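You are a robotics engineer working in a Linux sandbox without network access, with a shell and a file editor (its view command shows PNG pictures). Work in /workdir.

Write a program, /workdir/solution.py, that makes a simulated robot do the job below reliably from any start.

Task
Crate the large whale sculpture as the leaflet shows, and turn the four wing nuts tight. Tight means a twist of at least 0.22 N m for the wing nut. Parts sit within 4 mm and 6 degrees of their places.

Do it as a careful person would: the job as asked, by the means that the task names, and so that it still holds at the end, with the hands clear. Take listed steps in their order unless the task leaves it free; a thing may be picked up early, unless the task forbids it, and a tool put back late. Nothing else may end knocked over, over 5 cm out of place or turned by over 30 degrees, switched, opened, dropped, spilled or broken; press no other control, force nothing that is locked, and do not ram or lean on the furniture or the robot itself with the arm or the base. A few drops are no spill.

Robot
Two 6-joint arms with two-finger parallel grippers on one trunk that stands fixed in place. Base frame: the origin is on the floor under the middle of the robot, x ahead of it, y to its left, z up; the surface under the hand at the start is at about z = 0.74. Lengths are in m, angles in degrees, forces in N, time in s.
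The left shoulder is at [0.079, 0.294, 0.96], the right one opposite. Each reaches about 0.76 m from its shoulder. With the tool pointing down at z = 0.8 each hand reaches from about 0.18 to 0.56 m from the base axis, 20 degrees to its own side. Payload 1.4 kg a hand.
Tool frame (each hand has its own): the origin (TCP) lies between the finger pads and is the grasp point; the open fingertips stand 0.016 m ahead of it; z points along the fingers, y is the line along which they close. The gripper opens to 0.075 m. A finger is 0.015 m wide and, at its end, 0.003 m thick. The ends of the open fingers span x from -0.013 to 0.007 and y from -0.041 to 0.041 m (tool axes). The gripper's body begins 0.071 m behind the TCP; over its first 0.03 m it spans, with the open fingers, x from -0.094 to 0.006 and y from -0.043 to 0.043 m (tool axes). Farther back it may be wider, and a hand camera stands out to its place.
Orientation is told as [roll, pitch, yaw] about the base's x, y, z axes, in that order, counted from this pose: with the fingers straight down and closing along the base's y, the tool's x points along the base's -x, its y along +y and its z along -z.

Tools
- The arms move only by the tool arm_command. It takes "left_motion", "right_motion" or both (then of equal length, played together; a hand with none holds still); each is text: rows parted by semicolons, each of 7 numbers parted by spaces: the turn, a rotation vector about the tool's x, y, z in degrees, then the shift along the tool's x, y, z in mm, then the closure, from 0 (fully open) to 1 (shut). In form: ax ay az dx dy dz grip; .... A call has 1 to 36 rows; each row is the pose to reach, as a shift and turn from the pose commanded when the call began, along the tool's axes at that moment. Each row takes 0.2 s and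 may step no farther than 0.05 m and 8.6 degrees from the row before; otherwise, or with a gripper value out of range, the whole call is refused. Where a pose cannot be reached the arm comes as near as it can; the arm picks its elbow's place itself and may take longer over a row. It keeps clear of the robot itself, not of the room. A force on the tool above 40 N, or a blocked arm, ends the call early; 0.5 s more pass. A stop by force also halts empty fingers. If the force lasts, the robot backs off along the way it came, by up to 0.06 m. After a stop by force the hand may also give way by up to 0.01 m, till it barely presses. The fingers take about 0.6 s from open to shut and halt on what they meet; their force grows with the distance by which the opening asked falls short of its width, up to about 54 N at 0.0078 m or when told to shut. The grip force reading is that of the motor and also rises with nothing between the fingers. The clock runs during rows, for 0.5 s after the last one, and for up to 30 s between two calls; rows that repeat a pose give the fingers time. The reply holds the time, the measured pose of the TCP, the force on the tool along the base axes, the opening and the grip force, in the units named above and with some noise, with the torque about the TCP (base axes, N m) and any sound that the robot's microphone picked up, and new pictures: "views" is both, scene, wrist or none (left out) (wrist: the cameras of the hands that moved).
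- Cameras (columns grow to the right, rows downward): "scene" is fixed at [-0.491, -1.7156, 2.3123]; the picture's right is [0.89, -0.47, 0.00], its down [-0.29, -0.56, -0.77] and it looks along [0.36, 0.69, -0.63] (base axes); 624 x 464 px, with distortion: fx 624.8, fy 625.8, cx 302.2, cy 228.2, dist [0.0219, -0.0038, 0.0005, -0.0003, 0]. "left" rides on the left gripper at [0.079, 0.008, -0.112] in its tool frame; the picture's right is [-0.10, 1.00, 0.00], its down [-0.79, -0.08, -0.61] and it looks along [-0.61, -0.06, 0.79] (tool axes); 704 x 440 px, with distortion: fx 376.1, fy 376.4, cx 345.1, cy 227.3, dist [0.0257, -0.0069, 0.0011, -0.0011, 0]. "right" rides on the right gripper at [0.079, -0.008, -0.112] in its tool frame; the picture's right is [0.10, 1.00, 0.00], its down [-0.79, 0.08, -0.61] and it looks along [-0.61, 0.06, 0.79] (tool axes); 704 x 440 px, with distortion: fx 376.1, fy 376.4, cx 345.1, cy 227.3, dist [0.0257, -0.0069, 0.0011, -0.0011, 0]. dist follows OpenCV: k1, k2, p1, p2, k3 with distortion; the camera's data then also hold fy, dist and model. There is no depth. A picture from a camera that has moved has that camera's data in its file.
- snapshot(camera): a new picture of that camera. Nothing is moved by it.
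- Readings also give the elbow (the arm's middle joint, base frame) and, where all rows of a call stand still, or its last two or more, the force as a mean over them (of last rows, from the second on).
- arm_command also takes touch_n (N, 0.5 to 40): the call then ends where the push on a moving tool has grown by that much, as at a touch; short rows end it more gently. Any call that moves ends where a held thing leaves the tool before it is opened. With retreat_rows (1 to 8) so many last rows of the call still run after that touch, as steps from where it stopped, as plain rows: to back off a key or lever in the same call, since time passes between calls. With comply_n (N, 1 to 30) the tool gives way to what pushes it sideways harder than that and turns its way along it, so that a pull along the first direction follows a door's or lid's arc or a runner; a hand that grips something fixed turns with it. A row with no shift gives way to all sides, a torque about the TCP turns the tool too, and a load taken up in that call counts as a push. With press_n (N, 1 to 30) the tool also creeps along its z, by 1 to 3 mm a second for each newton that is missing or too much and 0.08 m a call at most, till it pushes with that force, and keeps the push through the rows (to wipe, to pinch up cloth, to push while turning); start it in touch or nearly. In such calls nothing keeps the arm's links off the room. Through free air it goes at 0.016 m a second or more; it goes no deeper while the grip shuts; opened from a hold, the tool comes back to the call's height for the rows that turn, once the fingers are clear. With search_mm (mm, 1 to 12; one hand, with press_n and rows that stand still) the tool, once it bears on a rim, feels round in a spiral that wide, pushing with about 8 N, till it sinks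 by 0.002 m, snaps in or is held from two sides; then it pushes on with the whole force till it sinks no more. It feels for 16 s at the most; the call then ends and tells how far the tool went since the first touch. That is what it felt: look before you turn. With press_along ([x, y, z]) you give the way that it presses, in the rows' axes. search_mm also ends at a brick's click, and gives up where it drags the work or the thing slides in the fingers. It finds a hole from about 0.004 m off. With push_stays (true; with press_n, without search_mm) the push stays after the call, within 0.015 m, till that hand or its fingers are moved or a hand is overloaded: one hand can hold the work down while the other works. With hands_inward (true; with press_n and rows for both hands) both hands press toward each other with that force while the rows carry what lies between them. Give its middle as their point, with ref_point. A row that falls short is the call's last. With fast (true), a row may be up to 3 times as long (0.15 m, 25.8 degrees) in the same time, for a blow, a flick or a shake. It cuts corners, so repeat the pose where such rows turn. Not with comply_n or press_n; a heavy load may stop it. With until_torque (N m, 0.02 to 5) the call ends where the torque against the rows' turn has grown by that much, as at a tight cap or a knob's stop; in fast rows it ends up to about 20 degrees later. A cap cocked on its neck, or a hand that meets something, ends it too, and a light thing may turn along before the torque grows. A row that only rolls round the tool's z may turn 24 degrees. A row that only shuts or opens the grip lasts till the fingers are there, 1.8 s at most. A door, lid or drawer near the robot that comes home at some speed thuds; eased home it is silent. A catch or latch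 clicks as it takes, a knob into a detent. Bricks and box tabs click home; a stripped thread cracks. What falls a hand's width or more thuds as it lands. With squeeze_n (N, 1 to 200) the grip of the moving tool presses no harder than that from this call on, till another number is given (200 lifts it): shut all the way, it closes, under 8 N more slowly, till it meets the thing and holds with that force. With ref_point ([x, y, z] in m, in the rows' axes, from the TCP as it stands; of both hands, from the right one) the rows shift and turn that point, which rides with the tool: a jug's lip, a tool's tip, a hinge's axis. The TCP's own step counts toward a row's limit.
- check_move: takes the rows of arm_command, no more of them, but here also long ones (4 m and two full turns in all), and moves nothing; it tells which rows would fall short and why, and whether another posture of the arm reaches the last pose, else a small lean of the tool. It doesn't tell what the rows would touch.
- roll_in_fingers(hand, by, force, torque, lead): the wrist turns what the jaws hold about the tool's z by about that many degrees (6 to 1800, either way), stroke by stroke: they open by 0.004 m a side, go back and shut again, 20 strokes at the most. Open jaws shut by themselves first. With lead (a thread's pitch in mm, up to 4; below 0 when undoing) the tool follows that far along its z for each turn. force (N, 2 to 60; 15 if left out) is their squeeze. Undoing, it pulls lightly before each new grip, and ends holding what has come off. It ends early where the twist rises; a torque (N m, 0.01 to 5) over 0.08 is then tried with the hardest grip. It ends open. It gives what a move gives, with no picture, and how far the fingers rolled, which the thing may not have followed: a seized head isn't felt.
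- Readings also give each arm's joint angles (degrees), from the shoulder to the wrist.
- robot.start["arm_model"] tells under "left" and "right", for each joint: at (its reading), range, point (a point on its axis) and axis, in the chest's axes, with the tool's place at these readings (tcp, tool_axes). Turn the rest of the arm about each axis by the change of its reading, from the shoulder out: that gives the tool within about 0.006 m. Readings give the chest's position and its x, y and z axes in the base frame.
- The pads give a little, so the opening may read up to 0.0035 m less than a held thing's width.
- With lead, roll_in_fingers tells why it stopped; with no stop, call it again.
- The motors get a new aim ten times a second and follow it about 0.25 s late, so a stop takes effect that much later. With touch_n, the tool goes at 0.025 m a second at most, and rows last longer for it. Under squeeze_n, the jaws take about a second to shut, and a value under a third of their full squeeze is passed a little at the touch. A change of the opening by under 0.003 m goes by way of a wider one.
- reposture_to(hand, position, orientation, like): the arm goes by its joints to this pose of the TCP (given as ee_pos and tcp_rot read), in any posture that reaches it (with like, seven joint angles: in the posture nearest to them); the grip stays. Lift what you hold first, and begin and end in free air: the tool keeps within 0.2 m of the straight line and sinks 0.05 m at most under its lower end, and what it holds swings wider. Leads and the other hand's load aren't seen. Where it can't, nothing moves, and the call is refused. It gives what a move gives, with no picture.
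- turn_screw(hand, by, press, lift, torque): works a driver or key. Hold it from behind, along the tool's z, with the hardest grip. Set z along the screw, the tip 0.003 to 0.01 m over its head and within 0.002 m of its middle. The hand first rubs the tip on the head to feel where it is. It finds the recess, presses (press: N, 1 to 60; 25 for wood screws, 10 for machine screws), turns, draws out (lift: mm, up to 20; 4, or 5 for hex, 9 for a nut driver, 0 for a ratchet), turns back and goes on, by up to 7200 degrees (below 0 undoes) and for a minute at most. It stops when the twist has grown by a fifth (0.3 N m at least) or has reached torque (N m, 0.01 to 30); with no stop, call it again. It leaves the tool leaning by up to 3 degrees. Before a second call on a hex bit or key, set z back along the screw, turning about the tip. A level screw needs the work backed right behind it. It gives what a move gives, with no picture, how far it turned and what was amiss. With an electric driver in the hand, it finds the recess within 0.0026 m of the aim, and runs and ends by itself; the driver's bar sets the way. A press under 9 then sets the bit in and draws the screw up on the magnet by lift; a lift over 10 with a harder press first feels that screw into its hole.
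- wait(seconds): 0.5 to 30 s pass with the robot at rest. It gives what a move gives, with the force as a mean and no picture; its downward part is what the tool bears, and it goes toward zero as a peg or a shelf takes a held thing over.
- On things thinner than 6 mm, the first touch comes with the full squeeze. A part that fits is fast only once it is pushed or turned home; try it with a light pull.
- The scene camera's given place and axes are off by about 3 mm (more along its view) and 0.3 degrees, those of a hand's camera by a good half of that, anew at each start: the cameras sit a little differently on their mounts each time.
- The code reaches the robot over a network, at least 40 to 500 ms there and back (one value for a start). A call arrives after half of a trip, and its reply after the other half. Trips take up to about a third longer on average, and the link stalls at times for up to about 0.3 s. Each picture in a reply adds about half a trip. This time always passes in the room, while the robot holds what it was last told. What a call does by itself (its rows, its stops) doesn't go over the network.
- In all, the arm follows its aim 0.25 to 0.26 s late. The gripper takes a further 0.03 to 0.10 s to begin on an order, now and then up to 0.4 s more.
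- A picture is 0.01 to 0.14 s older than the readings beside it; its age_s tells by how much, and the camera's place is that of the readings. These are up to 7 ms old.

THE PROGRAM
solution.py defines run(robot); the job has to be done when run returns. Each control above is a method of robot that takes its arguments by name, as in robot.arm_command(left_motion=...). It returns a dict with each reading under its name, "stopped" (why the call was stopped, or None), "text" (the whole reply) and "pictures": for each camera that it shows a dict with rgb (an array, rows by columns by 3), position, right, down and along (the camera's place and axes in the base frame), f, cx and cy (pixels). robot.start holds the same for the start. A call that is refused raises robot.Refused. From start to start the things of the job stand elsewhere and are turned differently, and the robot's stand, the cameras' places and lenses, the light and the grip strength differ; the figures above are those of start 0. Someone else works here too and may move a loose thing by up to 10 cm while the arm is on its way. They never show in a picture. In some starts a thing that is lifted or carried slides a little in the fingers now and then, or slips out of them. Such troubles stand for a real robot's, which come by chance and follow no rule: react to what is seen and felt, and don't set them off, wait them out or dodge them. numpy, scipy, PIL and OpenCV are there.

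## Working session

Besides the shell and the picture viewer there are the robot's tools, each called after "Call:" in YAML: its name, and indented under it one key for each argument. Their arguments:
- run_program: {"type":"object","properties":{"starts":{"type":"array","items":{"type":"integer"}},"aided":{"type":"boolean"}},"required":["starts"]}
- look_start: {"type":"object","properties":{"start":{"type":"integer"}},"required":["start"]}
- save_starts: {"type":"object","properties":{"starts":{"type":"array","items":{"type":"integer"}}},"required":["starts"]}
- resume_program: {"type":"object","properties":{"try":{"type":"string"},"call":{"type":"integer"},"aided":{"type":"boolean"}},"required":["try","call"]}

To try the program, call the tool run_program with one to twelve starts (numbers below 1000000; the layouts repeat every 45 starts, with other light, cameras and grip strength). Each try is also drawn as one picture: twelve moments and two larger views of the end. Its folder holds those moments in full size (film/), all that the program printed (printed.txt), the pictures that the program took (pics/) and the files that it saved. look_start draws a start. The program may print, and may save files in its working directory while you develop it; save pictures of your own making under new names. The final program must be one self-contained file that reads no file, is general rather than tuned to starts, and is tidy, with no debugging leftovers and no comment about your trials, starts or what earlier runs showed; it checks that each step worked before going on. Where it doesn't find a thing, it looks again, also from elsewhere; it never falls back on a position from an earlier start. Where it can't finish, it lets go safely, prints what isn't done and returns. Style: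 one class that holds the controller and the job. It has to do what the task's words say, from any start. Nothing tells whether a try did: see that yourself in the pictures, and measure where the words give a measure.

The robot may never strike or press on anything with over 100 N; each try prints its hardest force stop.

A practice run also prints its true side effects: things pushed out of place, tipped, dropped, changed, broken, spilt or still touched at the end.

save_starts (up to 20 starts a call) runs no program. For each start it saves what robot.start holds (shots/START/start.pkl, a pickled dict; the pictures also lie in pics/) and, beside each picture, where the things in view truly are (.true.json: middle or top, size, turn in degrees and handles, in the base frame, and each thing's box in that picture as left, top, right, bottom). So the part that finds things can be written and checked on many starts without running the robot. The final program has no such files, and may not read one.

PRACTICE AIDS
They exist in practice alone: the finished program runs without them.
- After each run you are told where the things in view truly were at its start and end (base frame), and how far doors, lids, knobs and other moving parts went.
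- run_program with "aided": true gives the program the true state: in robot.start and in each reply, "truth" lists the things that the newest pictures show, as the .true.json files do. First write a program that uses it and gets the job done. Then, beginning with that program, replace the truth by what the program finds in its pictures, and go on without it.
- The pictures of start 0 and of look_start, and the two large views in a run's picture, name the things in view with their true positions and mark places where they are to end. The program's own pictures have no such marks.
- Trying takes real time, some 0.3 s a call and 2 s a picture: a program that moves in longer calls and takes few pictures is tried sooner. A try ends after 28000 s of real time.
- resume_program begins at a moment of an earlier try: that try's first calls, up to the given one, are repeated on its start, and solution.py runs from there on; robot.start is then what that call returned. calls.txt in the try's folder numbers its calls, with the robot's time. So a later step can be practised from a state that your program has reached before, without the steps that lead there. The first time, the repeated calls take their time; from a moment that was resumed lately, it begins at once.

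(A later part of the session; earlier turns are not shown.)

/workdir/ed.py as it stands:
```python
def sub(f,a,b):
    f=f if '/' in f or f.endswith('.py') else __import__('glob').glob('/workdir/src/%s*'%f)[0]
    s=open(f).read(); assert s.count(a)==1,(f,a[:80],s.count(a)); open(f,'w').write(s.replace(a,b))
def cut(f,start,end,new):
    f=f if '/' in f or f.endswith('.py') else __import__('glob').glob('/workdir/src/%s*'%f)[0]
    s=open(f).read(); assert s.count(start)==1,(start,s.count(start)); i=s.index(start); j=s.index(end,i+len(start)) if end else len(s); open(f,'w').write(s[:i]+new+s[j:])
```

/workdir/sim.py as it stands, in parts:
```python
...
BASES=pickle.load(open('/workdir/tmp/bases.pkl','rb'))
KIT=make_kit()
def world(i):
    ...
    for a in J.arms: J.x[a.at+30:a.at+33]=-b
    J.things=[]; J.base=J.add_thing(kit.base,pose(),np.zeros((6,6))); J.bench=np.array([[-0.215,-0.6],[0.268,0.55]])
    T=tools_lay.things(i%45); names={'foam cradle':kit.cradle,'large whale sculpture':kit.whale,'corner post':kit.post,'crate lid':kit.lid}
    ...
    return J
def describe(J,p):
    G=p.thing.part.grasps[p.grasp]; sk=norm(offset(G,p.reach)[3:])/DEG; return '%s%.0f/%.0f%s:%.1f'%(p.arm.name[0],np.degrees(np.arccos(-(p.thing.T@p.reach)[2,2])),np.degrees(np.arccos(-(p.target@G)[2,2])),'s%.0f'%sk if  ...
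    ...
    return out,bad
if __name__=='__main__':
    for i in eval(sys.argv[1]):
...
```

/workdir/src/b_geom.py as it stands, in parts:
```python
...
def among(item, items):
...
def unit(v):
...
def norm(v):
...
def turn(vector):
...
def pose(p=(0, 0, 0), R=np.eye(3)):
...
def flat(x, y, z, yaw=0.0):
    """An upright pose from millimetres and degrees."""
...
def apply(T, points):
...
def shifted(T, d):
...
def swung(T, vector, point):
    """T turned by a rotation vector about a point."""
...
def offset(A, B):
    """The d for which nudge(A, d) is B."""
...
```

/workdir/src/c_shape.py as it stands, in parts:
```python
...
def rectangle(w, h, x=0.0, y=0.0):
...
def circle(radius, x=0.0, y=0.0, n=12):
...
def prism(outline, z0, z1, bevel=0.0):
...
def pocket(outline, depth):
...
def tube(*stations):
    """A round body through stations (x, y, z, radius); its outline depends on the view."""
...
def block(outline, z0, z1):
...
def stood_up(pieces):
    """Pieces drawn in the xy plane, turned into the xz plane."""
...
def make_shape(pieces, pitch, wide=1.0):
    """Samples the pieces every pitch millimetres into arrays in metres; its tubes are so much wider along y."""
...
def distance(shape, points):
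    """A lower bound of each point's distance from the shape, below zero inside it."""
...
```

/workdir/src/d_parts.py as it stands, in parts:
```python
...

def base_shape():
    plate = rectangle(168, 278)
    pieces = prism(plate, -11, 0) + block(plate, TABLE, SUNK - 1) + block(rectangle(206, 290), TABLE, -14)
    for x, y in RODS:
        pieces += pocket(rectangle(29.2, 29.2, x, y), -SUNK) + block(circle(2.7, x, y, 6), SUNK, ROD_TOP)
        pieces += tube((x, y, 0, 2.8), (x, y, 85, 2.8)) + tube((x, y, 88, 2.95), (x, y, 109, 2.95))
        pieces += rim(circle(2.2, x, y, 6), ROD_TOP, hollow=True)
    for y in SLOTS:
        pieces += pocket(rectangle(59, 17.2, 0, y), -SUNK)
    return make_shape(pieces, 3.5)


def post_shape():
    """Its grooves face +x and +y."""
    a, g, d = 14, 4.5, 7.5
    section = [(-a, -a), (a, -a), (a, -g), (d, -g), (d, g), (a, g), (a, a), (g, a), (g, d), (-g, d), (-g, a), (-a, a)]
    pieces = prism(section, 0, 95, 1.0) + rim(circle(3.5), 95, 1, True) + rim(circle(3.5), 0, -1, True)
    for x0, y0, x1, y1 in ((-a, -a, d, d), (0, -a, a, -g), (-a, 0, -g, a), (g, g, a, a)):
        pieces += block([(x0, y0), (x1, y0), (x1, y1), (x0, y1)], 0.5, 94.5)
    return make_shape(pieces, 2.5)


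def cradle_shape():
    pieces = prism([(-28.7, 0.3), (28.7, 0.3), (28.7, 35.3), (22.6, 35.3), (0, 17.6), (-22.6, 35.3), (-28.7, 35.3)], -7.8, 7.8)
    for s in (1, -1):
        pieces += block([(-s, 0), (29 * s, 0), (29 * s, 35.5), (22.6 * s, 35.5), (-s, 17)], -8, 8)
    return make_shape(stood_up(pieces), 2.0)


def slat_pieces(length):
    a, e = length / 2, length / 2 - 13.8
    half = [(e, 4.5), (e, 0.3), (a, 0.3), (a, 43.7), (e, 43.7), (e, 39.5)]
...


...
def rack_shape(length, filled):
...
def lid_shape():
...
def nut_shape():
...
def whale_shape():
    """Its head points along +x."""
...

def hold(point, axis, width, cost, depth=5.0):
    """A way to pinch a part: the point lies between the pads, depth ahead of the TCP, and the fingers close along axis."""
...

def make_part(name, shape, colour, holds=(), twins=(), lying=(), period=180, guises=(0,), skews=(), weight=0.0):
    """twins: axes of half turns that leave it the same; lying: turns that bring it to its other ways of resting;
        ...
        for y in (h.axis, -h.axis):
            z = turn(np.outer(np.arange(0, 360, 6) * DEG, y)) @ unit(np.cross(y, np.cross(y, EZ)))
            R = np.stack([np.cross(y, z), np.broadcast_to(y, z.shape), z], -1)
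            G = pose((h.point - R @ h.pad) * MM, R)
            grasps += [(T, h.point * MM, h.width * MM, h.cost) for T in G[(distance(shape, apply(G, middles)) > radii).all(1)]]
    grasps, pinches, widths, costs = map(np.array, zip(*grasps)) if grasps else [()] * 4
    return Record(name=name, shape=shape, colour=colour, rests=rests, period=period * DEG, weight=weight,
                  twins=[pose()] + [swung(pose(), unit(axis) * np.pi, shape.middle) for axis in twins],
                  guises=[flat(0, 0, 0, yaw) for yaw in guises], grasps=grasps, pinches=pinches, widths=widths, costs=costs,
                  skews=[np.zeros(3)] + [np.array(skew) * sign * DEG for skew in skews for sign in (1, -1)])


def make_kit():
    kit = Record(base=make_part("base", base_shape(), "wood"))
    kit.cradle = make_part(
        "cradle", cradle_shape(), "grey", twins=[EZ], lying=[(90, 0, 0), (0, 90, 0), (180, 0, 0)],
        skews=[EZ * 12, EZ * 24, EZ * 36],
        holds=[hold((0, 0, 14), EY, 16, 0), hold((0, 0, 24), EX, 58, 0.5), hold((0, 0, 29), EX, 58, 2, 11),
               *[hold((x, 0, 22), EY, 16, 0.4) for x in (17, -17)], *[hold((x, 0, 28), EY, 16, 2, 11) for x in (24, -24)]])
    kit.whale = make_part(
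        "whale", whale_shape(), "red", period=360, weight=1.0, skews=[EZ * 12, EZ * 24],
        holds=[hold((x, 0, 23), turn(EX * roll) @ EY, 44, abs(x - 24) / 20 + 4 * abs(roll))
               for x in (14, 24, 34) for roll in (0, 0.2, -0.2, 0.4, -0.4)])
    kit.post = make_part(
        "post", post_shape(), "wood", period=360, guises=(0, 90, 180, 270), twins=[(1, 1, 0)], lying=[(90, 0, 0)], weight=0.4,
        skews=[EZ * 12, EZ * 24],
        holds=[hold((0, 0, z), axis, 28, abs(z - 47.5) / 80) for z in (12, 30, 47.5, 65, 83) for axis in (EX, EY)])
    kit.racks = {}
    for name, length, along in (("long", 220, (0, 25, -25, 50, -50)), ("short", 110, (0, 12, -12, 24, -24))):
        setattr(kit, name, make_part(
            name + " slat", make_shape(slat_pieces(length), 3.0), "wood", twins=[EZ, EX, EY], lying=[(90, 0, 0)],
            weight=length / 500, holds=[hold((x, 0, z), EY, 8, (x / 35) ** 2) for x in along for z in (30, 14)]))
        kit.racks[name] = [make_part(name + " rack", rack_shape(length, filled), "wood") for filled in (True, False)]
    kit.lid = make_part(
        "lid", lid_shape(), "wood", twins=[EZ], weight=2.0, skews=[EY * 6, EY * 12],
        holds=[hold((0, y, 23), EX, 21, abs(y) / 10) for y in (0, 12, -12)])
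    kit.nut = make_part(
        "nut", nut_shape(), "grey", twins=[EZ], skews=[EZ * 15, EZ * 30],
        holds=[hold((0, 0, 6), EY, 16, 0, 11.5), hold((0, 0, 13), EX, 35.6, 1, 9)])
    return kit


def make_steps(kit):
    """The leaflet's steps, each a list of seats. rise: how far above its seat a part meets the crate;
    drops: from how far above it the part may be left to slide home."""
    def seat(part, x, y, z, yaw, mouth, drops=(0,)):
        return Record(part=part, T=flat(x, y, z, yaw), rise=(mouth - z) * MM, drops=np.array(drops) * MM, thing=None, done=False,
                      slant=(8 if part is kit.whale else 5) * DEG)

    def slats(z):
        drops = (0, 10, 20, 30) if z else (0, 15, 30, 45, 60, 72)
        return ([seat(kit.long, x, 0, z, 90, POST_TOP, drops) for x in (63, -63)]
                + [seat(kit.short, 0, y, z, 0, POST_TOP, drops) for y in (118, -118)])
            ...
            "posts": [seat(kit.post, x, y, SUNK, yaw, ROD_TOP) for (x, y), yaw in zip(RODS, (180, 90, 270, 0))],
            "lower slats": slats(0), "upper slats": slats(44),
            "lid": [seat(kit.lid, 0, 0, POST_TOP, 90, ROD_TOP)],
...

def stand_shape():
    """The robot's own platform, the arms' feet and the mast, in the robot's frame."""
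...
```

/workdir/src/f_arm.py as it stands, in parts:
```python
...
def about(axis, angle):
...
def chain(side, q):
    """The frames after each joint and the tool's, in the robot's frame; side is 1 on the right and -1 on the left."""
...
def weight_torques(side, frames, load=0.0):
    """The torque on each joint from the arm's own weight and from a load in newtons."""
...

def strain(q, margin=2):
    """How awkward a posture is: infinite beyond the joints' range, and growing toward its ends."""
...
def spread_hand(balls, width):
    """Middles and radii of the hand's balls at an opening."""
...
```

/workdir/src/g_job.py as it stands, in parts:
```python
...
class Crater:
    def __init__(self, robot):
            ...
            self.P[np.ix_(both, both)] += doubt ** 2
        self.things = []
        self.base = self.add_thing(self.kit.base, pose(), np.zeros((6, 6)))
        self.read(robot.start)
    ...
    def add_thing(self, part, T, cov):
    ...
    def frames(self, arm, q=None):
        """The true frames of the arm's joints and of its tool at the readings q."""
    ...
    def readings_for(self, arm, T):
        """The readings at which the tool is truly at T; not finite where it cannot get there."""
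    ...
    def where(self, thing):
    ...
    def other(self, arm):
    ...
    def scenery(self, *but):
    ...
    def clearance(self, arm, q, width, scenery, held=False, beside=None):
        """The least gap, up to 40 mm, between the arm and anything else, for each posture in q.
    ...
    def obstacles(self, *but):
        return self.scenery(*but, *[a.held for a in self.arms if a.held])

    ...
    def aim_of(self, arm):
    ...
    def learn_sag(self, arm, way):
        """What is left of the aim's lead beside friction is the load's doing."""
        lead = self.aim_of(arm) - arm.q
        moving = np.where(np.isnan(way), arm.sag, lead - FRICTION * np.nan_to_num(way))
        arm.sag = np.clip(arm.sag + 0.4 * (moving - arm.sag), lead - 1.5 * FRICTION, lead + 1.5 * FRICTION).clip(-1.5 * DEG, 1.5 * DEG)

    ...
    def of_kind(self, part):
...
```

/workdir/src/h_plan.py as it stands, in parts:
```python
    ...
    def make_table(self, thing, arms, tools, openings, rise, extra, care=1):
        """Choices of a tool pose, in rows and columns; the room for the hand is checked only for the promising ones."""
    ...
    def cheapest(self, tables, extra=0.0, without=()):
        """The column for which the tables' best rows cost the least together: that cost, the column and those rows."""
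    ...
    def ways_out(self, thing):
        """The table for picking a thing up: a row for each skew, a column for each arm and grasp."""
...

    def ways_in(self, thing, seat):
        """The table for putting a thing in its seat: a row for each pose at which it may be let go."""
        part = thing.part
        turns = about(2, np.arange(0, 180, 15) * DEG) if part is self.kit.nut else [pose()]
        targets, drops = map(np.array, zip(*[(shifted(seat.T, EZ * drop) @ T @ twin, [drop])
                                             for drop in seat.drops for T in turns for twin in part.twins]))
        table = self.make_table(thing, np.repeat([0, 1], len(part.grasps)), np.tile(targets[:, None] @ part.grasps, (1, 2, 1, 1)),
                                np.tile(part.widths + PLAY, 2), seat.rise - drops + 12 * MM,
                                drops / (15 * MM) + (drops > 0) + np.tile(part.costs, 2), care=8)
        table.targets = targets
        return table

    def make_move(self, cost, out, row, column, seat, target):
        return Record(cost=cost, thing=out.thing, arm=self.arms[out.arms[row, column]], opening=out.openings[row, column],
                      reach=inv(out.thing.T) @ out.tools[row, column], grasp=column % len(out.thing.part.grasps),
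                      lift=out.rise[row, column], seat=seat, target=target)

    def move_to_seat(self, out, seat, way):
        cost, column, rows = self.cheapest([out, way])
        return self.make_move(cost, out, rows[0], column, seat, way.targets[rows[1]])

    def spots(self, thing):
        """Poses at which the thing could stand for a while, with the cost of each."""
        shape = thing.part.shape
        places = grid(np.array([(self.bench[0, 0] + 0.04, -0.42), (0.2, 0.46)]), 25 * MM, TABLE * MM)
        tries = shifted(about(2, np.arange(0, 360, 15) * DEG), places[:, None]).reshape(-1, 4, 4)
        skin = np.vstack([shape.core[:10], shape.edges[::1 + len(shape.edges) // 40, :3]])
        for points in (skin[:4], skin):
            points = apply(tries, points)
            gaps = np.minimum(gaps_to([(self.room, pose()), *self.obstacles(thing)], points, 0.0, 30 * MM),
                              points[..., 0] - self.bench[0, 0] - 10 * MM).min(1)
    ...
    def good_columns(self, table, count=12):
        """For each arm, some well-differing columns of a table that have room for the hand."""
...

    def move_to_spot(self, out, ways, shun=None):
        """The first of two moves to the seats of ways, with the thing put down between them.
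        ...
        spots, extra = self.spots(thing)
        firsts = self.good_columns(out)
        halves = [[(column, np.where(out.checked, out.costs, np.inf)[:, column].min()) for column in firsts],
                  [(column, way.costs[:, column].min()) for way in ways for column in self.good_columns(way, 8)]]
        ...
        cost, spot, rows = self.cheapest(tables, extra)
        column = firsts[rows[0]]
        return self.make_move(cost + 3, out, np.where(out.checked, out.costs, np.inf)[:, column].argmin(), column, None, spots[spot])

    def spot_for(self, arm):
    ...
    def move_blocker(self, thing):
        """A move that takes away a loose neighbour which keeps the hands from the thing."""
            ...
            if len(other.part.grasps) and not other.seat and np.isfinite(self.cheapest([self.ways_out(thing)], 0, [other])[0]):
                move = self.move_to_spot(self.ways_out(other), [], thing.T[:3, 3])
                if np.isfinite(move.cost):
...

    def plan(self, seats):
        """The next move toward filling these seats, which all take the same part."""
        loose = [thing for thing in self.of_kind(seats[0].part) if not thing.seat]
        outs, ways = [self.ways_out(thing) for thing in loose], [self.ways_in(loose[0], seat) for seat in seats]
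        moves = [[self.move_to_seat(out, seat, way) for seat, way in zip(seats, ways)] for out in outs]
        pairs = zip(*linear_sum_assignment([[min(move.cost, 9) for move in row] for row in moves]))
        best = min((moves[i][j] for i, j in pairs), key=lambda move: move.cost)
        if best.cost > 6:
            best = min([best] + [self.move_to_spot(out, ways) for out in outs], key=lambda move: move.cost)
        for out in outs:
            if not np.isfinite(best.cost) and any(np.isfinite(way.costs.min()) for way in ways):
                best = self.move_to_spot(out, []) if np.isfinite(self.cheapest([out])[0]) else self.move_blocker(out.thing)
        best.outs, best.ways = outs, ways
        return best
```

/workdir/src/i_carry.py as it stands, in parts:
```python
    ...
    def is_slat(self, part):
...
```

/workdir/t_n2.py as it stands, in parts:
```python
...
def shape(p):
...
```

View /workdir/tmp/a.png

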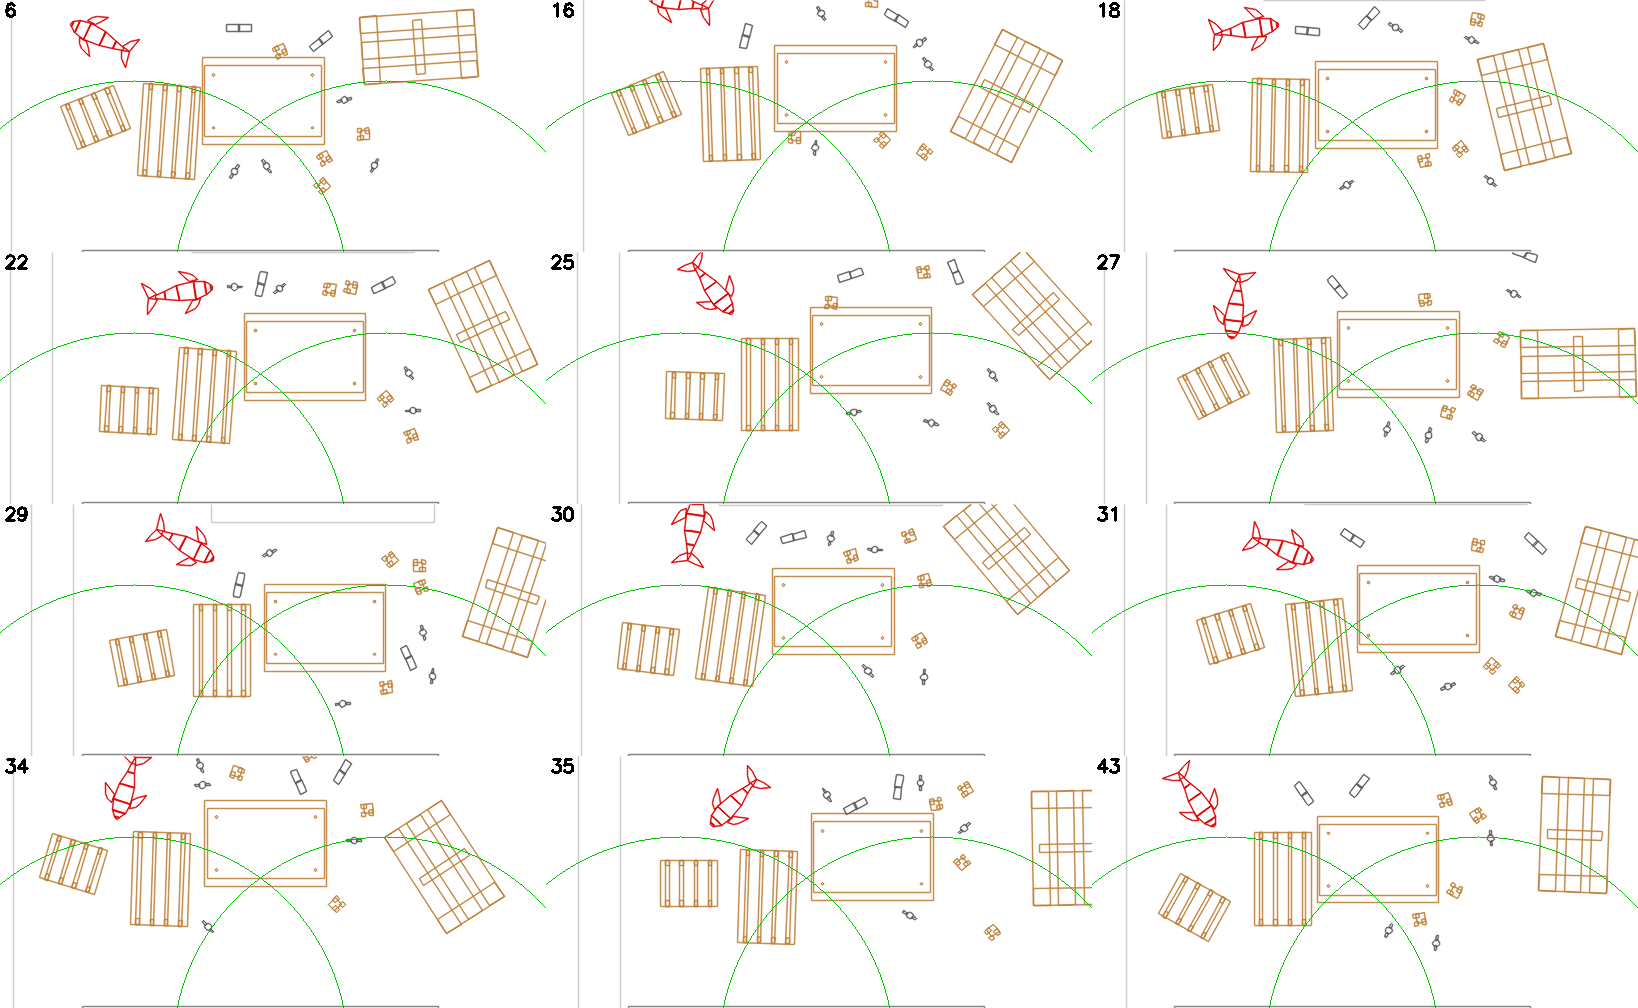

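```bash
cd /workdir; cp -r src src_v031; python - <<'E'
from ed import *
cut('d_','def base_shape():','def post_shape','''def base_shape():
    """The plate with its sockets, slots and rods, and the four corner stops round it."""
    plate = rectangle(168, 278)
    pieces = prism(plate, -11, 0) + block(plate, TABLE, SUNK)
    top = [(-29.5, 29.5, 30.6, 139), (-29.5, 29.5, -55.4, 13.4), (-29.5, 29.5, -139, -72.6)]
    for s in (1, -1):
        top += [(29.5 * s, 48.4 * s, -139, 139), (29.5 * s, 84 * s, -103.4, 103.4), (77.6 * s, 84 * s, -139, 139),
                (-84, 84, 132.6 * s, 139 * s)]
    for x0, x1, y0, y1 in top:
        pieces += block([(x, y) for x in (x0, x1) for y in (y0, y1)], -11, 0)
    for x, y in RODS:
        pieces += pocket(rectangle(29.2, 29.2, x, y), -SUNK) + block(circle(2.7, x, y, 6), SUNK, ROD_TOP)
        pieces += tube((x, y, 0, 2.8), (x, y, 85, 2.8)) + tube((x, y, 88, 2.95), (x, y, 109, 2.95))
        pieces += rim(circle(2.2, x, y, 6), ROD_TOP, hollow=True)
        pieces += block(rectangle(43, 50, 81.5 * np.sign(x), 120 * np.sign(y)), TABLE, -14)
    for y in SLOTS:
        pieces += pocket(rectangle(59, 17.2, 0, y), -SUNK)
    return make_shape(pieces, 3.5)


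''')
cut('d_','def cradle_shape():','def slat_pieces','''def cradle_shape():
    half = [(28.7, 0.3), (28.7, 35.3), (22.6, 35.3), (4.5, 20.8)]
    pieces = prism(half + [(-x, z) for x, z in half[::-1]], -7.8, 7.8) + block(rectangle(58, 21, 0, 10.5), -8, 8)
    for s in (1, -1):
        pieces += block([(4.5 * s, 0), (29 * s, 0), (29 * s, 35.5), (22.6 * s, 35.5), (4.5 * s, 21)], -8, 8)
    return make_shape(stood_up(pieces), 2.0)


''')
E
cat > t_far.py <<'E'
from sim import *
# least outward roll with which the far long slat can be let go
def tryit(i,upper,holds,roll,depth):
    J=world(i); kit=J.kit
    for t in J.things[1:]: t.T=pose(EZ*-1)
    J.things=J.things[:1]
    for name in ['cradles','whale','posts']+['lower slats']*upper:
        for s in J.steps[name]: J.add_thing(s.part,s.T,np.zeros((6,6))).seat=s
    part=make_part('x',kit.long.shape,'wood',twins=[EZ,EX,EY],holds=holds)
    th=J.add_thing(part,pose(EZ*-1),np.zeros((6,6)))
    seat=J.steps['upper slats' if upper else 'lower slats'][0]
    T=shifted(seat.T,EZ*(seat.rise-depth*MM)); T=swung(T,EY*-roll*DEG,(0.063,0,POST_TOP*MM))
    targets=np.array([T@tw for tw in part.twins])
    tab=J.make_table(th,np.repeat([0,1],len(part.grasps)),np.tile(targets[:,None]@part.grasps,(1,2,1,1)),np.tile(part.widths+PLAY,2),(depth+6)*MM,np.tile(part.costs,2),care=8)
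    c,col,rows=J.cheapest([tab])
    if not np.isfinite(c): return '   -   '
    G=tab.tools[rows[0],col]
    return '%s%2.0f:%3.0f'%('LR'[tab.arms[0,col]],np.degrees(np.arccos(-G[2,2])),c)
face=[hold((x,0,z),EY,8,(x/35)**2) for x in (0,25,-25,50,-50) for z in (30,14)]
face2=[hold((x,0,z),EY,8,(x/50)**2,d) for x in (0,25,-25,50,-50,70,-70) for z,d in ((30,5),(14,5),(33,10),(11,10))]
for i in eval(sys.argv[1]):
    print(i,BASES[i][:2].round(3),'|',*[tryit(i,1,face,r,16) for r in (0,2,4,6,8,12)],'|',*[tryit(i,1,face2,r,14) for r in (0,2,4,6)],flush=True)
E
python t_far.py "[6,16,18,22,23,25,27,30,31,34,35,43,12,4]"
```

```text
6 [ 0.52 -0.01] | L66:  1 R60:  1 L60:  1 R54:  1 R49:  1 L49:  0 | L66:  1 R60:  1 L60:  1 R54:  0
16 [ 0.55 -0.07] |    -       -       -       -    R66:  4 R55:  1 | L78:  5 L78:  5 L72:  5 L72:  2
18 [ 0.51 -0.06] | L66:  1 R54:  1 R48:  0 R48:  0 R25:  0 R27:  0 | L66:  1 R54:  0 R54:  0 R31:  0
22 [ 0.51 -0.11] | R54:  2 R54:  1 R48:  0 R25:  0 R20:  0 R13:  0 | L72:  1 R54:  0 R30:  0 R25:  0
23 [ 0.52 -0.1 ] | L66:  3 R54:  1 R48:  1 R48:  0 R25:  0 R17:  0 | L72:  1 L72:  1 R54:  0 R31:  0
25 [ 0.53 -0.15] |    -       -       -    R42:  1 R25:  0 R13:  0 | L78:  3 L78:  3 L72:  2 R42:  1
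27 [ 0.52 -0.11] | L66:  4 R54:  2 R48:  1 R42:  0 R20:  0 R13:  0 | L72:  1 L72:  1 R54:  0 R31:  0
30 [ 0.5  -0.06] | R54:  1 R48:  0 R48:  0 R25:  0 R25:  0 R27:  0 | R54:  0 R54:  0 R30:  0 R25:  0
31 [ 0.51 -0.16] |    -    R42:  1 R42:  0 R19:  0 R10:  0 R12:  0 | L72:  2 R54:  1 R42:  0 R19:  0
34 [ 0.55 -0.01] |    -       -       -       -    R66:  2 R61:  1 | L78: 18 L78: 10 L72:  5 L72:  2
35 [ 0.52 -0.16] |    -       -    R42:  1 R42:  0 R20:  0 R12:  0 | L78:  3 L72:  2 R42:  2 R42:  0
43 [ 0.51 -0.06] | L66:  1 R54:  1 R48:  1 R48:  0 R25:  0 R27:  0 | L66:  1 R54:  0 R54:  0 R31:  0
12 [ 0.5  -0.17] | R30:  6 R42:  0 R18:  0 R 8:  0 R 8:  0 R12:  0 | L72:  2 R42:  0 R18:  0 R 8:  0
4 [ 0.5  -0.06] | R54:  1 R48:  0 R48:  0 R25:  0 R25:  0 R27:  0 | R54:  0 R54:  0 R30:  0 R25:  0
```

```bash
cd /workdir; python - <<'E'
from ed import *
sub('d_',"unit(np.cross(y, np.cross(y, EZ)))","unit(np.cross(y, np.cross(y, EZ if abs(y[2]) < 0.9 else EY)))")
E
cat > t_edge.py <<'E'
from sim import *
def tryit(i,k,depth):
    J=world(i); kit=J.kit
    J.things=J.things[:1]
    for name in ['cradles','whale','posts','lower slats']:
        for s in J.steps[name]: J.add_thing(s.part,s.T,np.zeros((6,6))).seat=s
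    for s in J.steps['upper slats'][:k]: J.add_thing(s.part,s.T,np.zeros((6,6))).seat=s
    seat=J.steps['upper slats'][k]
    part=PARTS[seat.part.name]
    th=J.add_thing(part,pose(EZ*-1),np.zeros((6,6)))
    T=shifted(seat.T,EZ*(seat.rise-depth*MM))
    targets=np.array([T@tw for tw in part.twins])
    tab=J.make_table(th,np.repeat([0,1],len(part.grasps)),np.tile(targets[:,None]@part.grasps,(1,2,1,1)),np.tile(part.widths+PLAY,2),(depth+6)*MM,np.tile(part.costs,2),care=8)
    out=''
    for a in (0,1):
        c,col,rows=J.cheapest([tab],np.where(tab.arms[0]==a,0,np.inf))
        out+=' %s%4.1f'%('LR'[a],c) if np.isfinite(c) else '   -  '
    return out+' |'
PARTS={p.name:make_part('x',p.shape,'wood',twins=[EZ,EX,EY],holds=[hold((x,0,22),EZ,35,abs(x)/35,d) for x in (0,25,-25) for d in (5,11)]) for p in (KIT.long,KIT.short)}
print([len(p.grasps) for p in PARTS.values()])
for i in eval(sys.argv[1]):
    print(i,BASES[i][:2].round(3),'|',*[tryit(i,k,15) for k in range(4)],flush=True)
E
python t_edge.py "[0,1,2,4,5,7,8,16,25,33,41]"
```

```text
[412, 356]
0 [ 0.37 -0.04] |    -     -   |    -     -   |    -     -   |    -     -   |
1 [ 0.41 -0.16] |    -     -   |    -     -   |  L 7.3   -   |    -     -   |
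2 [ 0.46 -0.16] |    -     -   |    -     -   |  L 1.5   -   |    -     -   |
4 [ 0.5  -0.06] |    -     -   |  L 4.4   -   |  L 2.2   -   |    -   R 9.5 |
5 [ 0.41 -0.12] |    -     -   |    -     -   |    -     -   |    -     -   |
7 [ 0.46 -0.02] |    -     -   |    -     -   |  L15.8   -   |    -     -   |
8 [ 0.41 -0.  ] |    -     -   |    -     -   |    -     -   |    -     -   |
16 [ 0.55 -0.07] |    -     -   |  L 0.5 R 6.8 |  L 0.6 R11.1 |    -   R 2.6 |
25 [ 0.53 -0.15] |    -     -   |  L 0.5   -   |  L 0.5 R 4.8 |    -   R 7.3 |
33 [ 0.35 -0.16] |    -     -   |    -     -   |    -     -   |    -     -   |
41 [ 0.36 -0.07] |    -     -   |    -     -   |    -     -   |    -     -   |
```

```bash
cd /workdir; python - <<'E'
from ed import *
cut('d_','def hold(point','def make_part','''def hold(point, axis, width, cost, depth=5.0, rough=False):
    """A way to pinch a part: the point lies between the pads, depth ahead of the TCP, and the fingers close along axis.
    A rough hold will do for fetching the part but not for fitting it."""
    return Record(point=np.array(point, float), axis=unit(axis), width=width, cost=cost, rough=rough,
                  pad=np.array([depth / 4 - 4, 0, depth]))


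''')
sub('d_',"grasps += [(T, h.point * MM, h.width * MM, h.cost) for T in G[(distance(shape, apply(G, middles)) > radii).all(1)]]",
"""clear = (distance(shape, apply(G, middles)) > radii).all(1)
            grasps += [(T, h.point * MM, h.width * MM, h.cost, h.rough) for T in G[clear]]""")
sub('d_',"grasps, pinches, widths, costs = map(np.array, zip(*grasps)) if grasps else [()] * 4","grasps, pinches, widths, costs, rough = map(np.array, zip(*grasps)) if grasps else [()] * 5")
sub('d_',"grasps=grasps, pinches=pinches, widths=widths, costs=costs,\n","grasps=grasps, pinches=pinches, widths=widths, costs=costs,\n                  rough=rough,")
sub('d_',"rough=rough,                  skews","rough=rough, skews")
cut('d_','def make_kit():','def stand_shape','''def make_kit():
    kit = Record(base=make_part("base", base_shape(), "wood"))
    kit.cradle = make_part(
        "cradle", cradle_shape(), "grey", twins=[EZ], lying=[(90, 0, 0), (0, 90, 0), (180, 0, 0)],
        skews=[EZ * 12, EZ * 24, EZ * 36, EX * 15, EX * 30, (20, 0, 20), (20, 0, -20)],
        holds=[hold((0, 0, 14), EY, 16, 0), *[hold((x, 0, 22), EY, 16, 0.4) for x in (17, -17)],
               hold((0, 0, 24), EX, 58, 0.5, rough=True), hold((0, 0, 29), EX, 58, 2, 11, True),
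               *[hold((x, 0, 28), EY, 16, 1, 11, True) for x in (24, -24)]])
    kit.whale = make_part(
        "whale", whale_shape(), "red", period=360, weight=1.0, skews=[EZ * 12, EZ * 24],
        holds=[*[hold((x, 0, 23), turn(EX * roll) @ EY, 44, abs(x - 24) / 20 + 4 * abs(roll))
                 for x in (14, 24, 34) for roll in (0, 0.2, -0.2, 0.4, -0.4)],
               *[hold((-26, 0, 21), turn(EX * roll) @ EY, 21, 3, 7, True) for roll in (0, 0.5, -0.5, 0.8, -0.8)]])
    kit.post = make_part(
        "post", post_shape(), "wood", period=360, guises=(0, 90, 180, 270), twins=[(1, 1, 0)], lying=[(90, 0, 0)], weight=0.4,
        skews=[EZ * 12, EZ * 24, EX * 15, EY * 15],
        holds=[hold((0, 0, z), axis, 28, abs(z - 47.5) / 80) for z in (12, 30, 47.5, 65, 83) for axis in (EX, EY)])
    kit.racks = {}
    for name, length, along in (("long", 220, (0, 25, -25, 50, -50, 70, -70)), ("short", 110, (0, 14, -14, 28, -28))):
        setattr(kit, name, make_part(
            name + " slat", make_shape(slat_pieces(length), 3.0), "wood", twins=[EZ, EX, EY], lying=[(90, 0, 0)],
            weight=length / 500, holds=[*[hold((x, 0, z), EY, 8, (x / 40) ** 2, 6) for x in along for z in (30, 14)],
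                                        *[hold((x, 0, 22), EZ, 35, 1, 13, True) for x in along[:5]]]))
        kit.racks[name] = [make_part(name + " rack", rack_shape(length, filled), "wood") for filled in (True, False)]
    kit.lid = make_part(
        "lid", lid_shape(), "wood", twins=[EZ], weight=2.0, skews=[EY * 6, EY * 12],
        holds=[hold((0, y, 23), EX, 21, abs(y) / 10) for y in (0, 12, -12)])
    kit.nut = make_part(
        "nut", nut_shape(), "grey", twins=[EZ], skews=[EZ * 15, EZ * 30],
        holds=[hold((0, 0, 6), EY, 16, 0, 11.5), hold((0, 0, 13), EX, 35.6, 1, 9)])
    return kit


def make_steps(kit):
    """The leaflet's steps, each a list of seats. rise: how far above its seat a part meets the crate;
    releases: from how far above its seat, and at what lean, the part may be left to slide home."""
    def seat(part, x, y, z, yaw, mouth, releases=((0, 0),)):
        return Record(part=part, T=flat(x, y, z, yaw), rise=(mouth - z) * MM, releases=np.array(releases) * (MM, DEG),
                      slant=(8 if part is kit.whale else 5.5) * DEG, thing=None, done=False)

    def slats(z):
        most = POST_TOP - 15 - z
        releases = [(drop, 0) for drop in np.linspace(0, most, 3 if z else 5)] + [(most, 3.5), (most, -3.5)]
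        return ([seat(kit.long, x, 0, z, 90, POST_TOP, releases) for x in (63, -63)]
                + [seat(kit.short, 0, y, z, 0, POST_TOP, releases) for y in (118, -118)])

    return {"cradles": [seat(kit.cradle, 0, y, SUNK, 0, 0) for y in SLOTS],
            "whale": [seat(kit.whale, 0, 0, 15, -90, 32)],
            "posts": [seat(kit.post, x, y, SUNK, yaw, ROD_TOP) for (x, y), yaw in zip(RODS, (180, 90, 270, 0))],
            "lower slats": slats(0), "upper slats": slats(44),
            "lid": [seat(kit.lid, 0, 0, POST_TOP, 90, ROD_TOP)],
            "wing nuts": [seat(kit.nut, x, y, NUT_TRAVEL[0], 0, ROD_TOP) for x, y in RODS]}


''')
E
grep -n "FRICTION" src/*.py; python -c "
from dev import *
t=time.time();k=make_kit();print(time.time()-t)
for n,p in vars(k).items():
    if n!='racks': print(n,len(p.grasps),np.sum(p.rough),p.shape.planes.shape)
"
```

```text
src/f_arm.py:6:FRICTION = np.radians([0.24, 0.55, 0.30, 0.22, 0.25, 0.25])      # how far a moving joint trails its aim
src/g_job.py:423:        aims, first, way = [], arm.q, np.clip((self.aim_of(arm) - arm.q - arm.sag) / FRICTION, -1, 1)
src/g_job.py:426:            aims.append(q + arm.sag + FRICTION * way)
src/g_job.py:451:        moving = np.where(np.isnan(way), arm.sag, lead - FRICTION * np.nan_to_num(way))
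src/g_job.py:452:        arm.sag = np.clip(arm.sag + 0.4 * (moving - arm.sag), lead - 1.5 * FRICTION, lead + 1.5 * FRICTION).clip(-1.5 * DEG, 1.5 * DEG)
0.1720411777496338
base 0 0.0 (20, 8, 4)
cradle 840 480 (3, 7, 4)
whale 274 14 (10, 13, 4)
post 1040 0 (4, 6, 4)
long 1328 356 (3, 6, 4)
short 1304 320 (3, 6, 4)
lid 86 0 (6, 6, 4)
nut 240 0 (3, 12, 4)
```

```bash
cd /workdir; python - <<'E'
from ed import *
sub('d_',"turn(EX * roll) @ EY, 21, 3, 7, True) for roll in (0, 0.5, -0.5, 0.8, -0.8)","turn(EX * roll) @ EY, 25, 3, 8, True) for roll in (0, 0.4, -0.4, 0.6, -0.6, 0.8, -0.8)")
sub('f_',"FRICTION = np.radians([0.24, 0.55, 0.30, 0.22, 0.25, 0.25])      # how far a moving joint trails its aim\n","")
sub('f_',"def strain(q, margin=2):",'''def friction(side, q):
    """How far each moving joint trails its aim; the shoulder's friction grows with its load."""
    load = abs(weight_torques(side, chain(side, q))[1])
    return np.radians([0.18, 0.12 + 0.055 * load, 0.33, 0.26, 0.22, 0.28])


def strain(q, margin=2):''')
sub('g_',"aims, first, way = [], arm.q, np.clip((self.aim_of(arm) - arm.q - arm.sag) / FRICTION, -1, 1)",
 "aims, first, way = [], arm.q, np.clip((self.aim_of(arm) - arm.q - arm.sag) / friction(arm.side, arm.q), -1, 1)")
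sub('g_',"aims.append(q + arm.sag + FRICTION * way)","aims.append(q + arm.sag + friction(arm.side, q) * way)")
sub('g_',"""        lead = self.aim_of(arm) - arm.q
        moving = np.where(np.isnan(way), arm.sag, lead - FRICTION * np.nan_to_num(way))
        arm.sag = np.clip(arm.sag + 0.4 * (moving - arm.sag), lead - 1.5 * FRICTION, lead + 1.5 * FRICTION).clip(-1.5 * DEG, 1.5 * DEG)""",
"""        lead, trail = self.aim_of(arm) - arm.q, friction(arm.side, arm.q)
        moving = np.where(np.isnan(way), arm.sag, lead - trail * np.nan_to_num(way))
        arm.sag = np.clip(arm.sag + 0.3 * (moving - arm.sag), lead - 1.5 * trail, lead + 1.5 * trail).clip(-1.5 * DEG, 1.5 * DEG)""")

cut('h_','    def ways_in(self','    def spots(self','''    def ways_in(self, thing, seat):
        """The table for putting a thing in its seat: a row for each way round and each pose at which it may be let go."""
        part = thing.part
        turns = about(2, np.arange(0, 180, 15) * DEG) if part is self.kit.nut else [pose()]
        ends = [Record(way=T @ twin, drop=drop, lean=lean) for drop, lean in seat.releases for T in turns for twin in part.twins]
        targets = np.array([self.in_mouth(seat.T, seat, end.drop - seat.rise, end.lean) @ end.way for end in ends])
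        drops, leans = np.array([[[end.drop], [abs(end.lean)]] for end in ends]).transpose(1, 0, 2)
        extra = drops / (20 * MM) + (drops > 0) + leans / (3 * DEG) + np.tile(np.where(part.rough, np.inf, part.costs), 2)
        table = self.make_table(thing, np.repeat([0, 1], len(part.grasps)), np.tile(targets[:, None] @ part.grasps, (1, 2, 1, 1)),
                                np.tile(part.widths + PLAY, 2), seat.rise - drops + 8 * MM, extra, care=8)
        table.ends = ends
        return table

    @staticmethod
    def in_mouth(T, seat, height, lean):
        """The pose of a part whose seat is at T, at a height over the seat's mouth and leaning on its rim."""
        return shifted(T, EZ * seat.rise) @ about(0, lean) @ pose(EZ * height)

    def make_move(self, cost, out, column, **goal):
        """A move that picks a thing up and takes it to a seat, to a spot or to the other hand."""
        row = np.where(out.checked, out.costs, np.inf)[:, column].argmin()
        return Record(cost=cost, thing=out.thing, arm=self.arms[out.arms[row, column]], opening=out.openings[row, column],
                      reach=inv(out.thing.T) @ out.tools[row, column], grasp=column % len(out.thing.part.grasps),
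                      lift=out.rise[row, column], **{"seat": None, "spot": None, "meeting": None, **goal})

    def move_to_seat(self, out, seat, way):
        cost, column, rows = self.cheapest([out, way])
        return self.make_move(cost, out, column, seat=seat, end=way.ends[rows[1]])

''')
sub('h_',"""        column = firsts[rows[0]]
        return self.make_move(cost + 3, out, np.where(out.checked, out.costs, np.inf)[:, column].argmin(), column, None, spots[spot])
""","""        return self.make_move(cost + (9 if self.is_slat(part) else 3), out, firsts[rows[0]], spot=spots[spot])

    def move_by_hands(self, out, seats, ways):
        \"\"\"A move in which one hand picks a thing up and passes it to the other, which takes it to one of the seats.\"\"\"
        part, count = out.thing.part, len(out.thing.part.grasps)
        firsts = np.array(self.good_columns(out, 14), int)
        seconds = [(k, column) for k, way in enumerate(ways) for column in self.good_columns(way, 28)]
        if not len(firsts) or not seconds:
            return Record(cost=np.inf)
        columns, meetings = np.r_[firsts, [column for _, column in seconds]], self.meetings(part)
        own = np.r_[np.where(out.checked, out.costs, np.inf).min(0)[firsts], [ways[k].costs[:, c].min() for k, c in seconds]]
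        arms, grasps = np.divmod(columns, count)
        costs = own[:, None] + self.make_table(out.thing, arms[:, None], meetings @ part.grasps[grasps, None], 0.0, 0.0, 0.0).costs
        options = []
        for i in range(len(firsts)):
            for j in np.flatnonzero(arms != arms[i]):
                if j >= len(firsts) and np.isfinite(totals := costs[i] + costs[j]).any():
                    options += [(totals[m], i, j, m) for m in np.argsort(totals)[:2] if np.isfinite(totals[m])]
        apart = {}
        for cost, i, j, m in sorted(options):
            giver, taker = self.arms[arms[i]], self.arms[arms[j]]
            if (i, j) not in apart:
                apart[i, j] = self.hands_apart(part, giver, grasps[i], grasps[j])
            if apart[i, j]:
                q, p = (self.readings_for(arm, meetings[m] @ part.grasps[grasps[k]]) for arm, k in ((giver, i), (taker, j)))
                if min(self.clearance(giver, q, 0.02, self.obstacles(), beside=p),
                       self.clearance(taker, p, 0.02, self.obstacles(), beside=q)) > -12 * MM:
                    k, column = seconds[j - len(firsts)]
                    return self.make_move(cost + 3, out, firsts[i], meeting=meetings[m], second=grasps[j], seat=seats[k],
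                                          end=ways[k].ends[ways[k].costs[:, column].argmin()])
        return Record(cost=np.inf)

    def meetings(self, part):
        \"\"\"Poses of a part, in the air before the robot, at which it could pass from hand to hand.\"\"\"
        turns = Rotation.random(700, random_state=0).as_matrix()
        middle = np.mean([self.frames(arm)[0][:3, 3] for arm in self.arms], 0) * (1, 1, 0)
        return np.concatenate([pose(middle + place - turns @ part.shape.middle, turns)
                               for place in ((0.28, 0, 0.19), (0.28, 0.09, 0.17), (0.36, 0.03, 0.22))])

    def hands_apart(self, part, giver, first, second):
        \"\"\"Whether two hands can hold a part by these grasps together, and each come and go while the other holds it.\"\"\"
        hands = []
        for arm, k in ((giver, first), (self.other(giver), second)):
            middles, radii = spread_hand(arm.balls, part.widths[k] + np.array([0, PLAY, PLAY]))
            hands.append((apply(part.grasps[k] @ pose(np.outer((0, 0.3, 1), EZ) * -STANDOFF), middles), radii))
        (a, ra), (b, rb) = hands
        wanted = (ra + np.where(ra > 7 * MM, 6, 2) * MM)[:, None] + rb + np.where(rb > 7 * MM, 6, 2) * MM
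        return all((cdist(a[i], b[j]) > wanted).all() for i, j in ((0, 0), (0, 1), (0, 2), (1, 0), (2, 0)))
""")
cut('h_','    def plan(self, seats):',None,'''    def plan(self, seats):
        """The next move toward filling these seats, which all take the same part."""
        loose = [thing for thing in self.of_kind(seats[0].part) if not thing.seat]
        outs, ways = [self.ways_out(thing) for thing in loose], [self.ways_in(loose[0], seat) for seat in seats]
        moves = [[self.move_to_seat(out, seat, way) for seat, way in zip(seats, ways)] for out in outs]
        pairs = zip(*linear_sum_assignment([[min(move.cost, 9) for move in row] for row in moves]))
        options = [moves[i][j] for i, j in pairs]
        slats = self.is_slat(seats[0].part)
        if slats and min(move.cost for move in options) > 8:
            options += [self.move_by_hands(out, seats, ways) for out in outs]
        if min(move.cost for move in options) > (12 if slats else 6):
            options += [self.move_to_spot(out, ways) for out in outs]
        best = min(options, key=lambda move: move.cost)
        for out in outs:
            if not np.isfinite(best.cost) and any(np.isfinite(way.costs.min()) for way in ways):
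                best = self.move_to_spot(out, []) if np.isfinite(self.cheapest([out])[0]) else self.move_blocker(out.thing)
        best.outs, best.ways = outs, ways
        return best

    def plan_ahead(self, seats, later):
        """A move, if one is needed, that fetches a part of a later step before these seats are filled and bar the way to it."""
        ghosts = [(seat.part.shape, seat.T) for seat in seats]
        for seat in {id(seat.part): seat for seat in later}.values():
            for thing in [thing for thing in self.of_kind(seat.part) if not thing.seat and not thing.lost]:
                out = self.ways_out(thing)
                if np.isfinite(self.cheapest([out])[0]):
                    firsts = self.good_columns(out)
                    try:
                        self.ghosts = ghosts
                        if not np.isfinite(self.cheapest([self.ways_out(thing)])[0]):
                            self.ghosts = [(other.part.shape, other.T) for step in self.steps.values() for other in step
                                           if not other.done and not among(other.part, (seat.part, self.kit.nut))]
                            move = self.move_to_spot(out, [self.ways_in(thing, seat)], firsts)
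                            if np.isfinite(move.cost):
                                return move
                    finally:
                        self.ghosts = []
        return None
''')
sub('h_',"def move_to_spot(self, out, ways, shun=None):","def move_to_spot(self, out, ways, firsts=None, shun=None):")
sub('h_',"        firsts = self.good_columns(out)\n        halves","        firsts = firsts or self.good_columns(out)\n        halves")
sub('h_',"self.move_to_spot(self.ways_out(other), [], thing.T[:3, 3])","self.move_to_spot(self.ways_out(other), [], shun=thing.T[:3, 3])")
sub('g_',"        return self.scenery(*but, *[a.held for a in self.arms if a.held])","        return self.scenery(*but, *[a.held for a in self.arms if a.held]) + self.ghosts")
sub('g_',"        self.things = []\n","        self.things, self.ghosts = [], []\n")

cut('sim.py','def describe(J,p):','if __name__','''def tilt(T): return np.degrees(np.arccos(-T[2,2]))
def describe(J,p):
    G=p.thing.part.grasps[p.grasp]; sk=norm(offset(G,p.reach)[3:])/DEG
    s='%s%.0f'%(p.arm.name[0],tilt(p.thing.T@p.reach))+('s%.0f'%sk if sk>1 else '')+('R' if p.thing.part.rough[p.grasp] else '')
    if p.meeting is not None: s+='><%.0f,%.0f'%(tilt(p.meeting@G),tilt(p.meeting@p.thing.part.grasps[p.second])); G=p.thing.part.grasps[p.second]
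    if p.seat: s+='/%.0f'%tilt(p.seat.T@p.end.way@G)+('v%.0f'%(p.end.drop/MM) if p.end.drop else '')+('L' if p.end.lean else '')
    else: s+='*'
    return s+':%.1f'%p.cost
def dry(i,prep=None):
    J=world(i); out=[]; bad=[]
    if prep: prep(J)
    names=list(J.steps)
    for name,seats in J.steps.items():
        o=[]
        if name in ('posts','lower slats','upper slats','lid'):
            for _ in range(4):
                p=J.plan_ahead(seats,[s for n in ('lid','wing nuts') if names.index(n)>names.index(name) for s in J.steps[n]])
                if p is None: break
                o.append('<early '+p.thing.part.name+'>'+describe(J,p)); p.thing.T=p.spot
        for part in {id(s.part):s.part for s in seats}.values():
            for _ in range(10):
                op=[s for s in seats if s.part is part and not s.thing]; loose=[t for t in J.of_kind(part) if not t.seat]
                if not op or not loose: break
                p=J.plan(op)
                if not np.isfinite(p.cost):
                    o.append('X[out %s in %s]'%('/'.join(''.join('LR'[a] for a in(0,1) if np.isfinite(J.cheapest([x],np.where(x.arms[0]==a,0,np.inf))[0])) or '-' for x in p.outs),'/'.join(''.join('LR'[a] for a in(0,1) if np.isfinite(J.cheapest([w],np.where(w.arms[0]==a,0,np.inf))[0])) or '-' for w in p.ways)))
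                    bad.append(name+':'+part.name[:5]+o[-1])
                    for s,t in zip(op,loose): s.thing=t; t.seat=s; t.T=s.T; s.done=True
                    break
                o.append(('' if p.thing.part is part else '<'+p.thing.part.name+'>')+describe(J,p))
                if p.seat: p.seat.thing=p.thing; p.thing.seat=p.seat; p.thing.T=p.seat.T; p.seat.done=True
                else: p.thing.T=p.spot
            else: bad.append(name+' LOOP')
        hard=[x for x in o if x[0]!='X' and (float(x.split(':')[1])>7 or '*' in x)]
        if hard: bad.append(name[:3]+'{'+' '.join(hard[:4])+'}')
        out.append(name[:5]+' '+' '.join(o))
    return out,bad
''')
sub('sim.py',"J.things=[]; J.base","J.things=[]; J.ghosts=[]; J.base")
E
python sim.py "[0,16,25]" v
```

```text
0 [ 0.37 -0.04] 8s 
     cradl r6/6:0.9 r24/24:1.5 
     whale l6s12/6:2.5 
     posts r18/18:0.1 l36/36:0.3 r18/18:0.5 r36/36:0.9 
     lower l0/0:0.6 r6/6:1.9 l12/12v19:2.0 l42/42v19:5.9 
     upper l0/0:0.0 l30/30:3.3 l0/0:0.0 l30/30v31:5.6 
     lid r0/0:0.0 
     wing  l6/6:1.2 r12/12:1.2 l0s15/0:3.3 l30s30/30:5.5
16 [ 0.55 -0.07] 11s 
     cradl l36/36:1.7 r50s15/48:5.1 
     whale l46R*:15.5 l41R*:13.3 l54/54:2.1 
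     posts r42/42:0.3 r36/36:0.6 r42/42:2.4 X[out R in -] 
     lower l42/42v19:3.1 r60><87,53/78v75:16.7 l30/30:0.8 l36><82,78/30:4.7 
     upper l36/36:1.0 r60><69,79/78v31:18.1 l30/30:0.2 l60><59,89/18:4.5 
     lid r0*:6.4 r0*:6.4 r0*:6.4 r0*:6.4 r0*:6.4 r0*:6.4 r0*:6.4 r0*:6.4 r0*:6.4 r0*:6.4 
     wing  l18/18:2.3 r36/36:2.7 r12s30/12:5.0 X[out - in LR]
25 [ 0.53 -0.15] 8s 
     cradl r48/48:1.8 <post>r54s12*:8.2 r48R*:8.3 r12/12:1.2 
     whale l32*:9.1 l55/55:3.5 
     posts r36/36:0.3 r48/48:0.3 r30/30:1.0 r42/42:3.4 
     lower r18/18:1.4 r30><66,42/78v75:13.3 l42/42v19:3.3 r60/60v56:5.7 
     upper r18/18:0.1 r42><69,53/78v31:10.8 l36/36:0.2 l12><63,63/42:4.1 
     lid X[out - in LR] 
     wing  r0/0:0.9 r12/12:1.2 r24/24:1.6 r36/36:2.7
```

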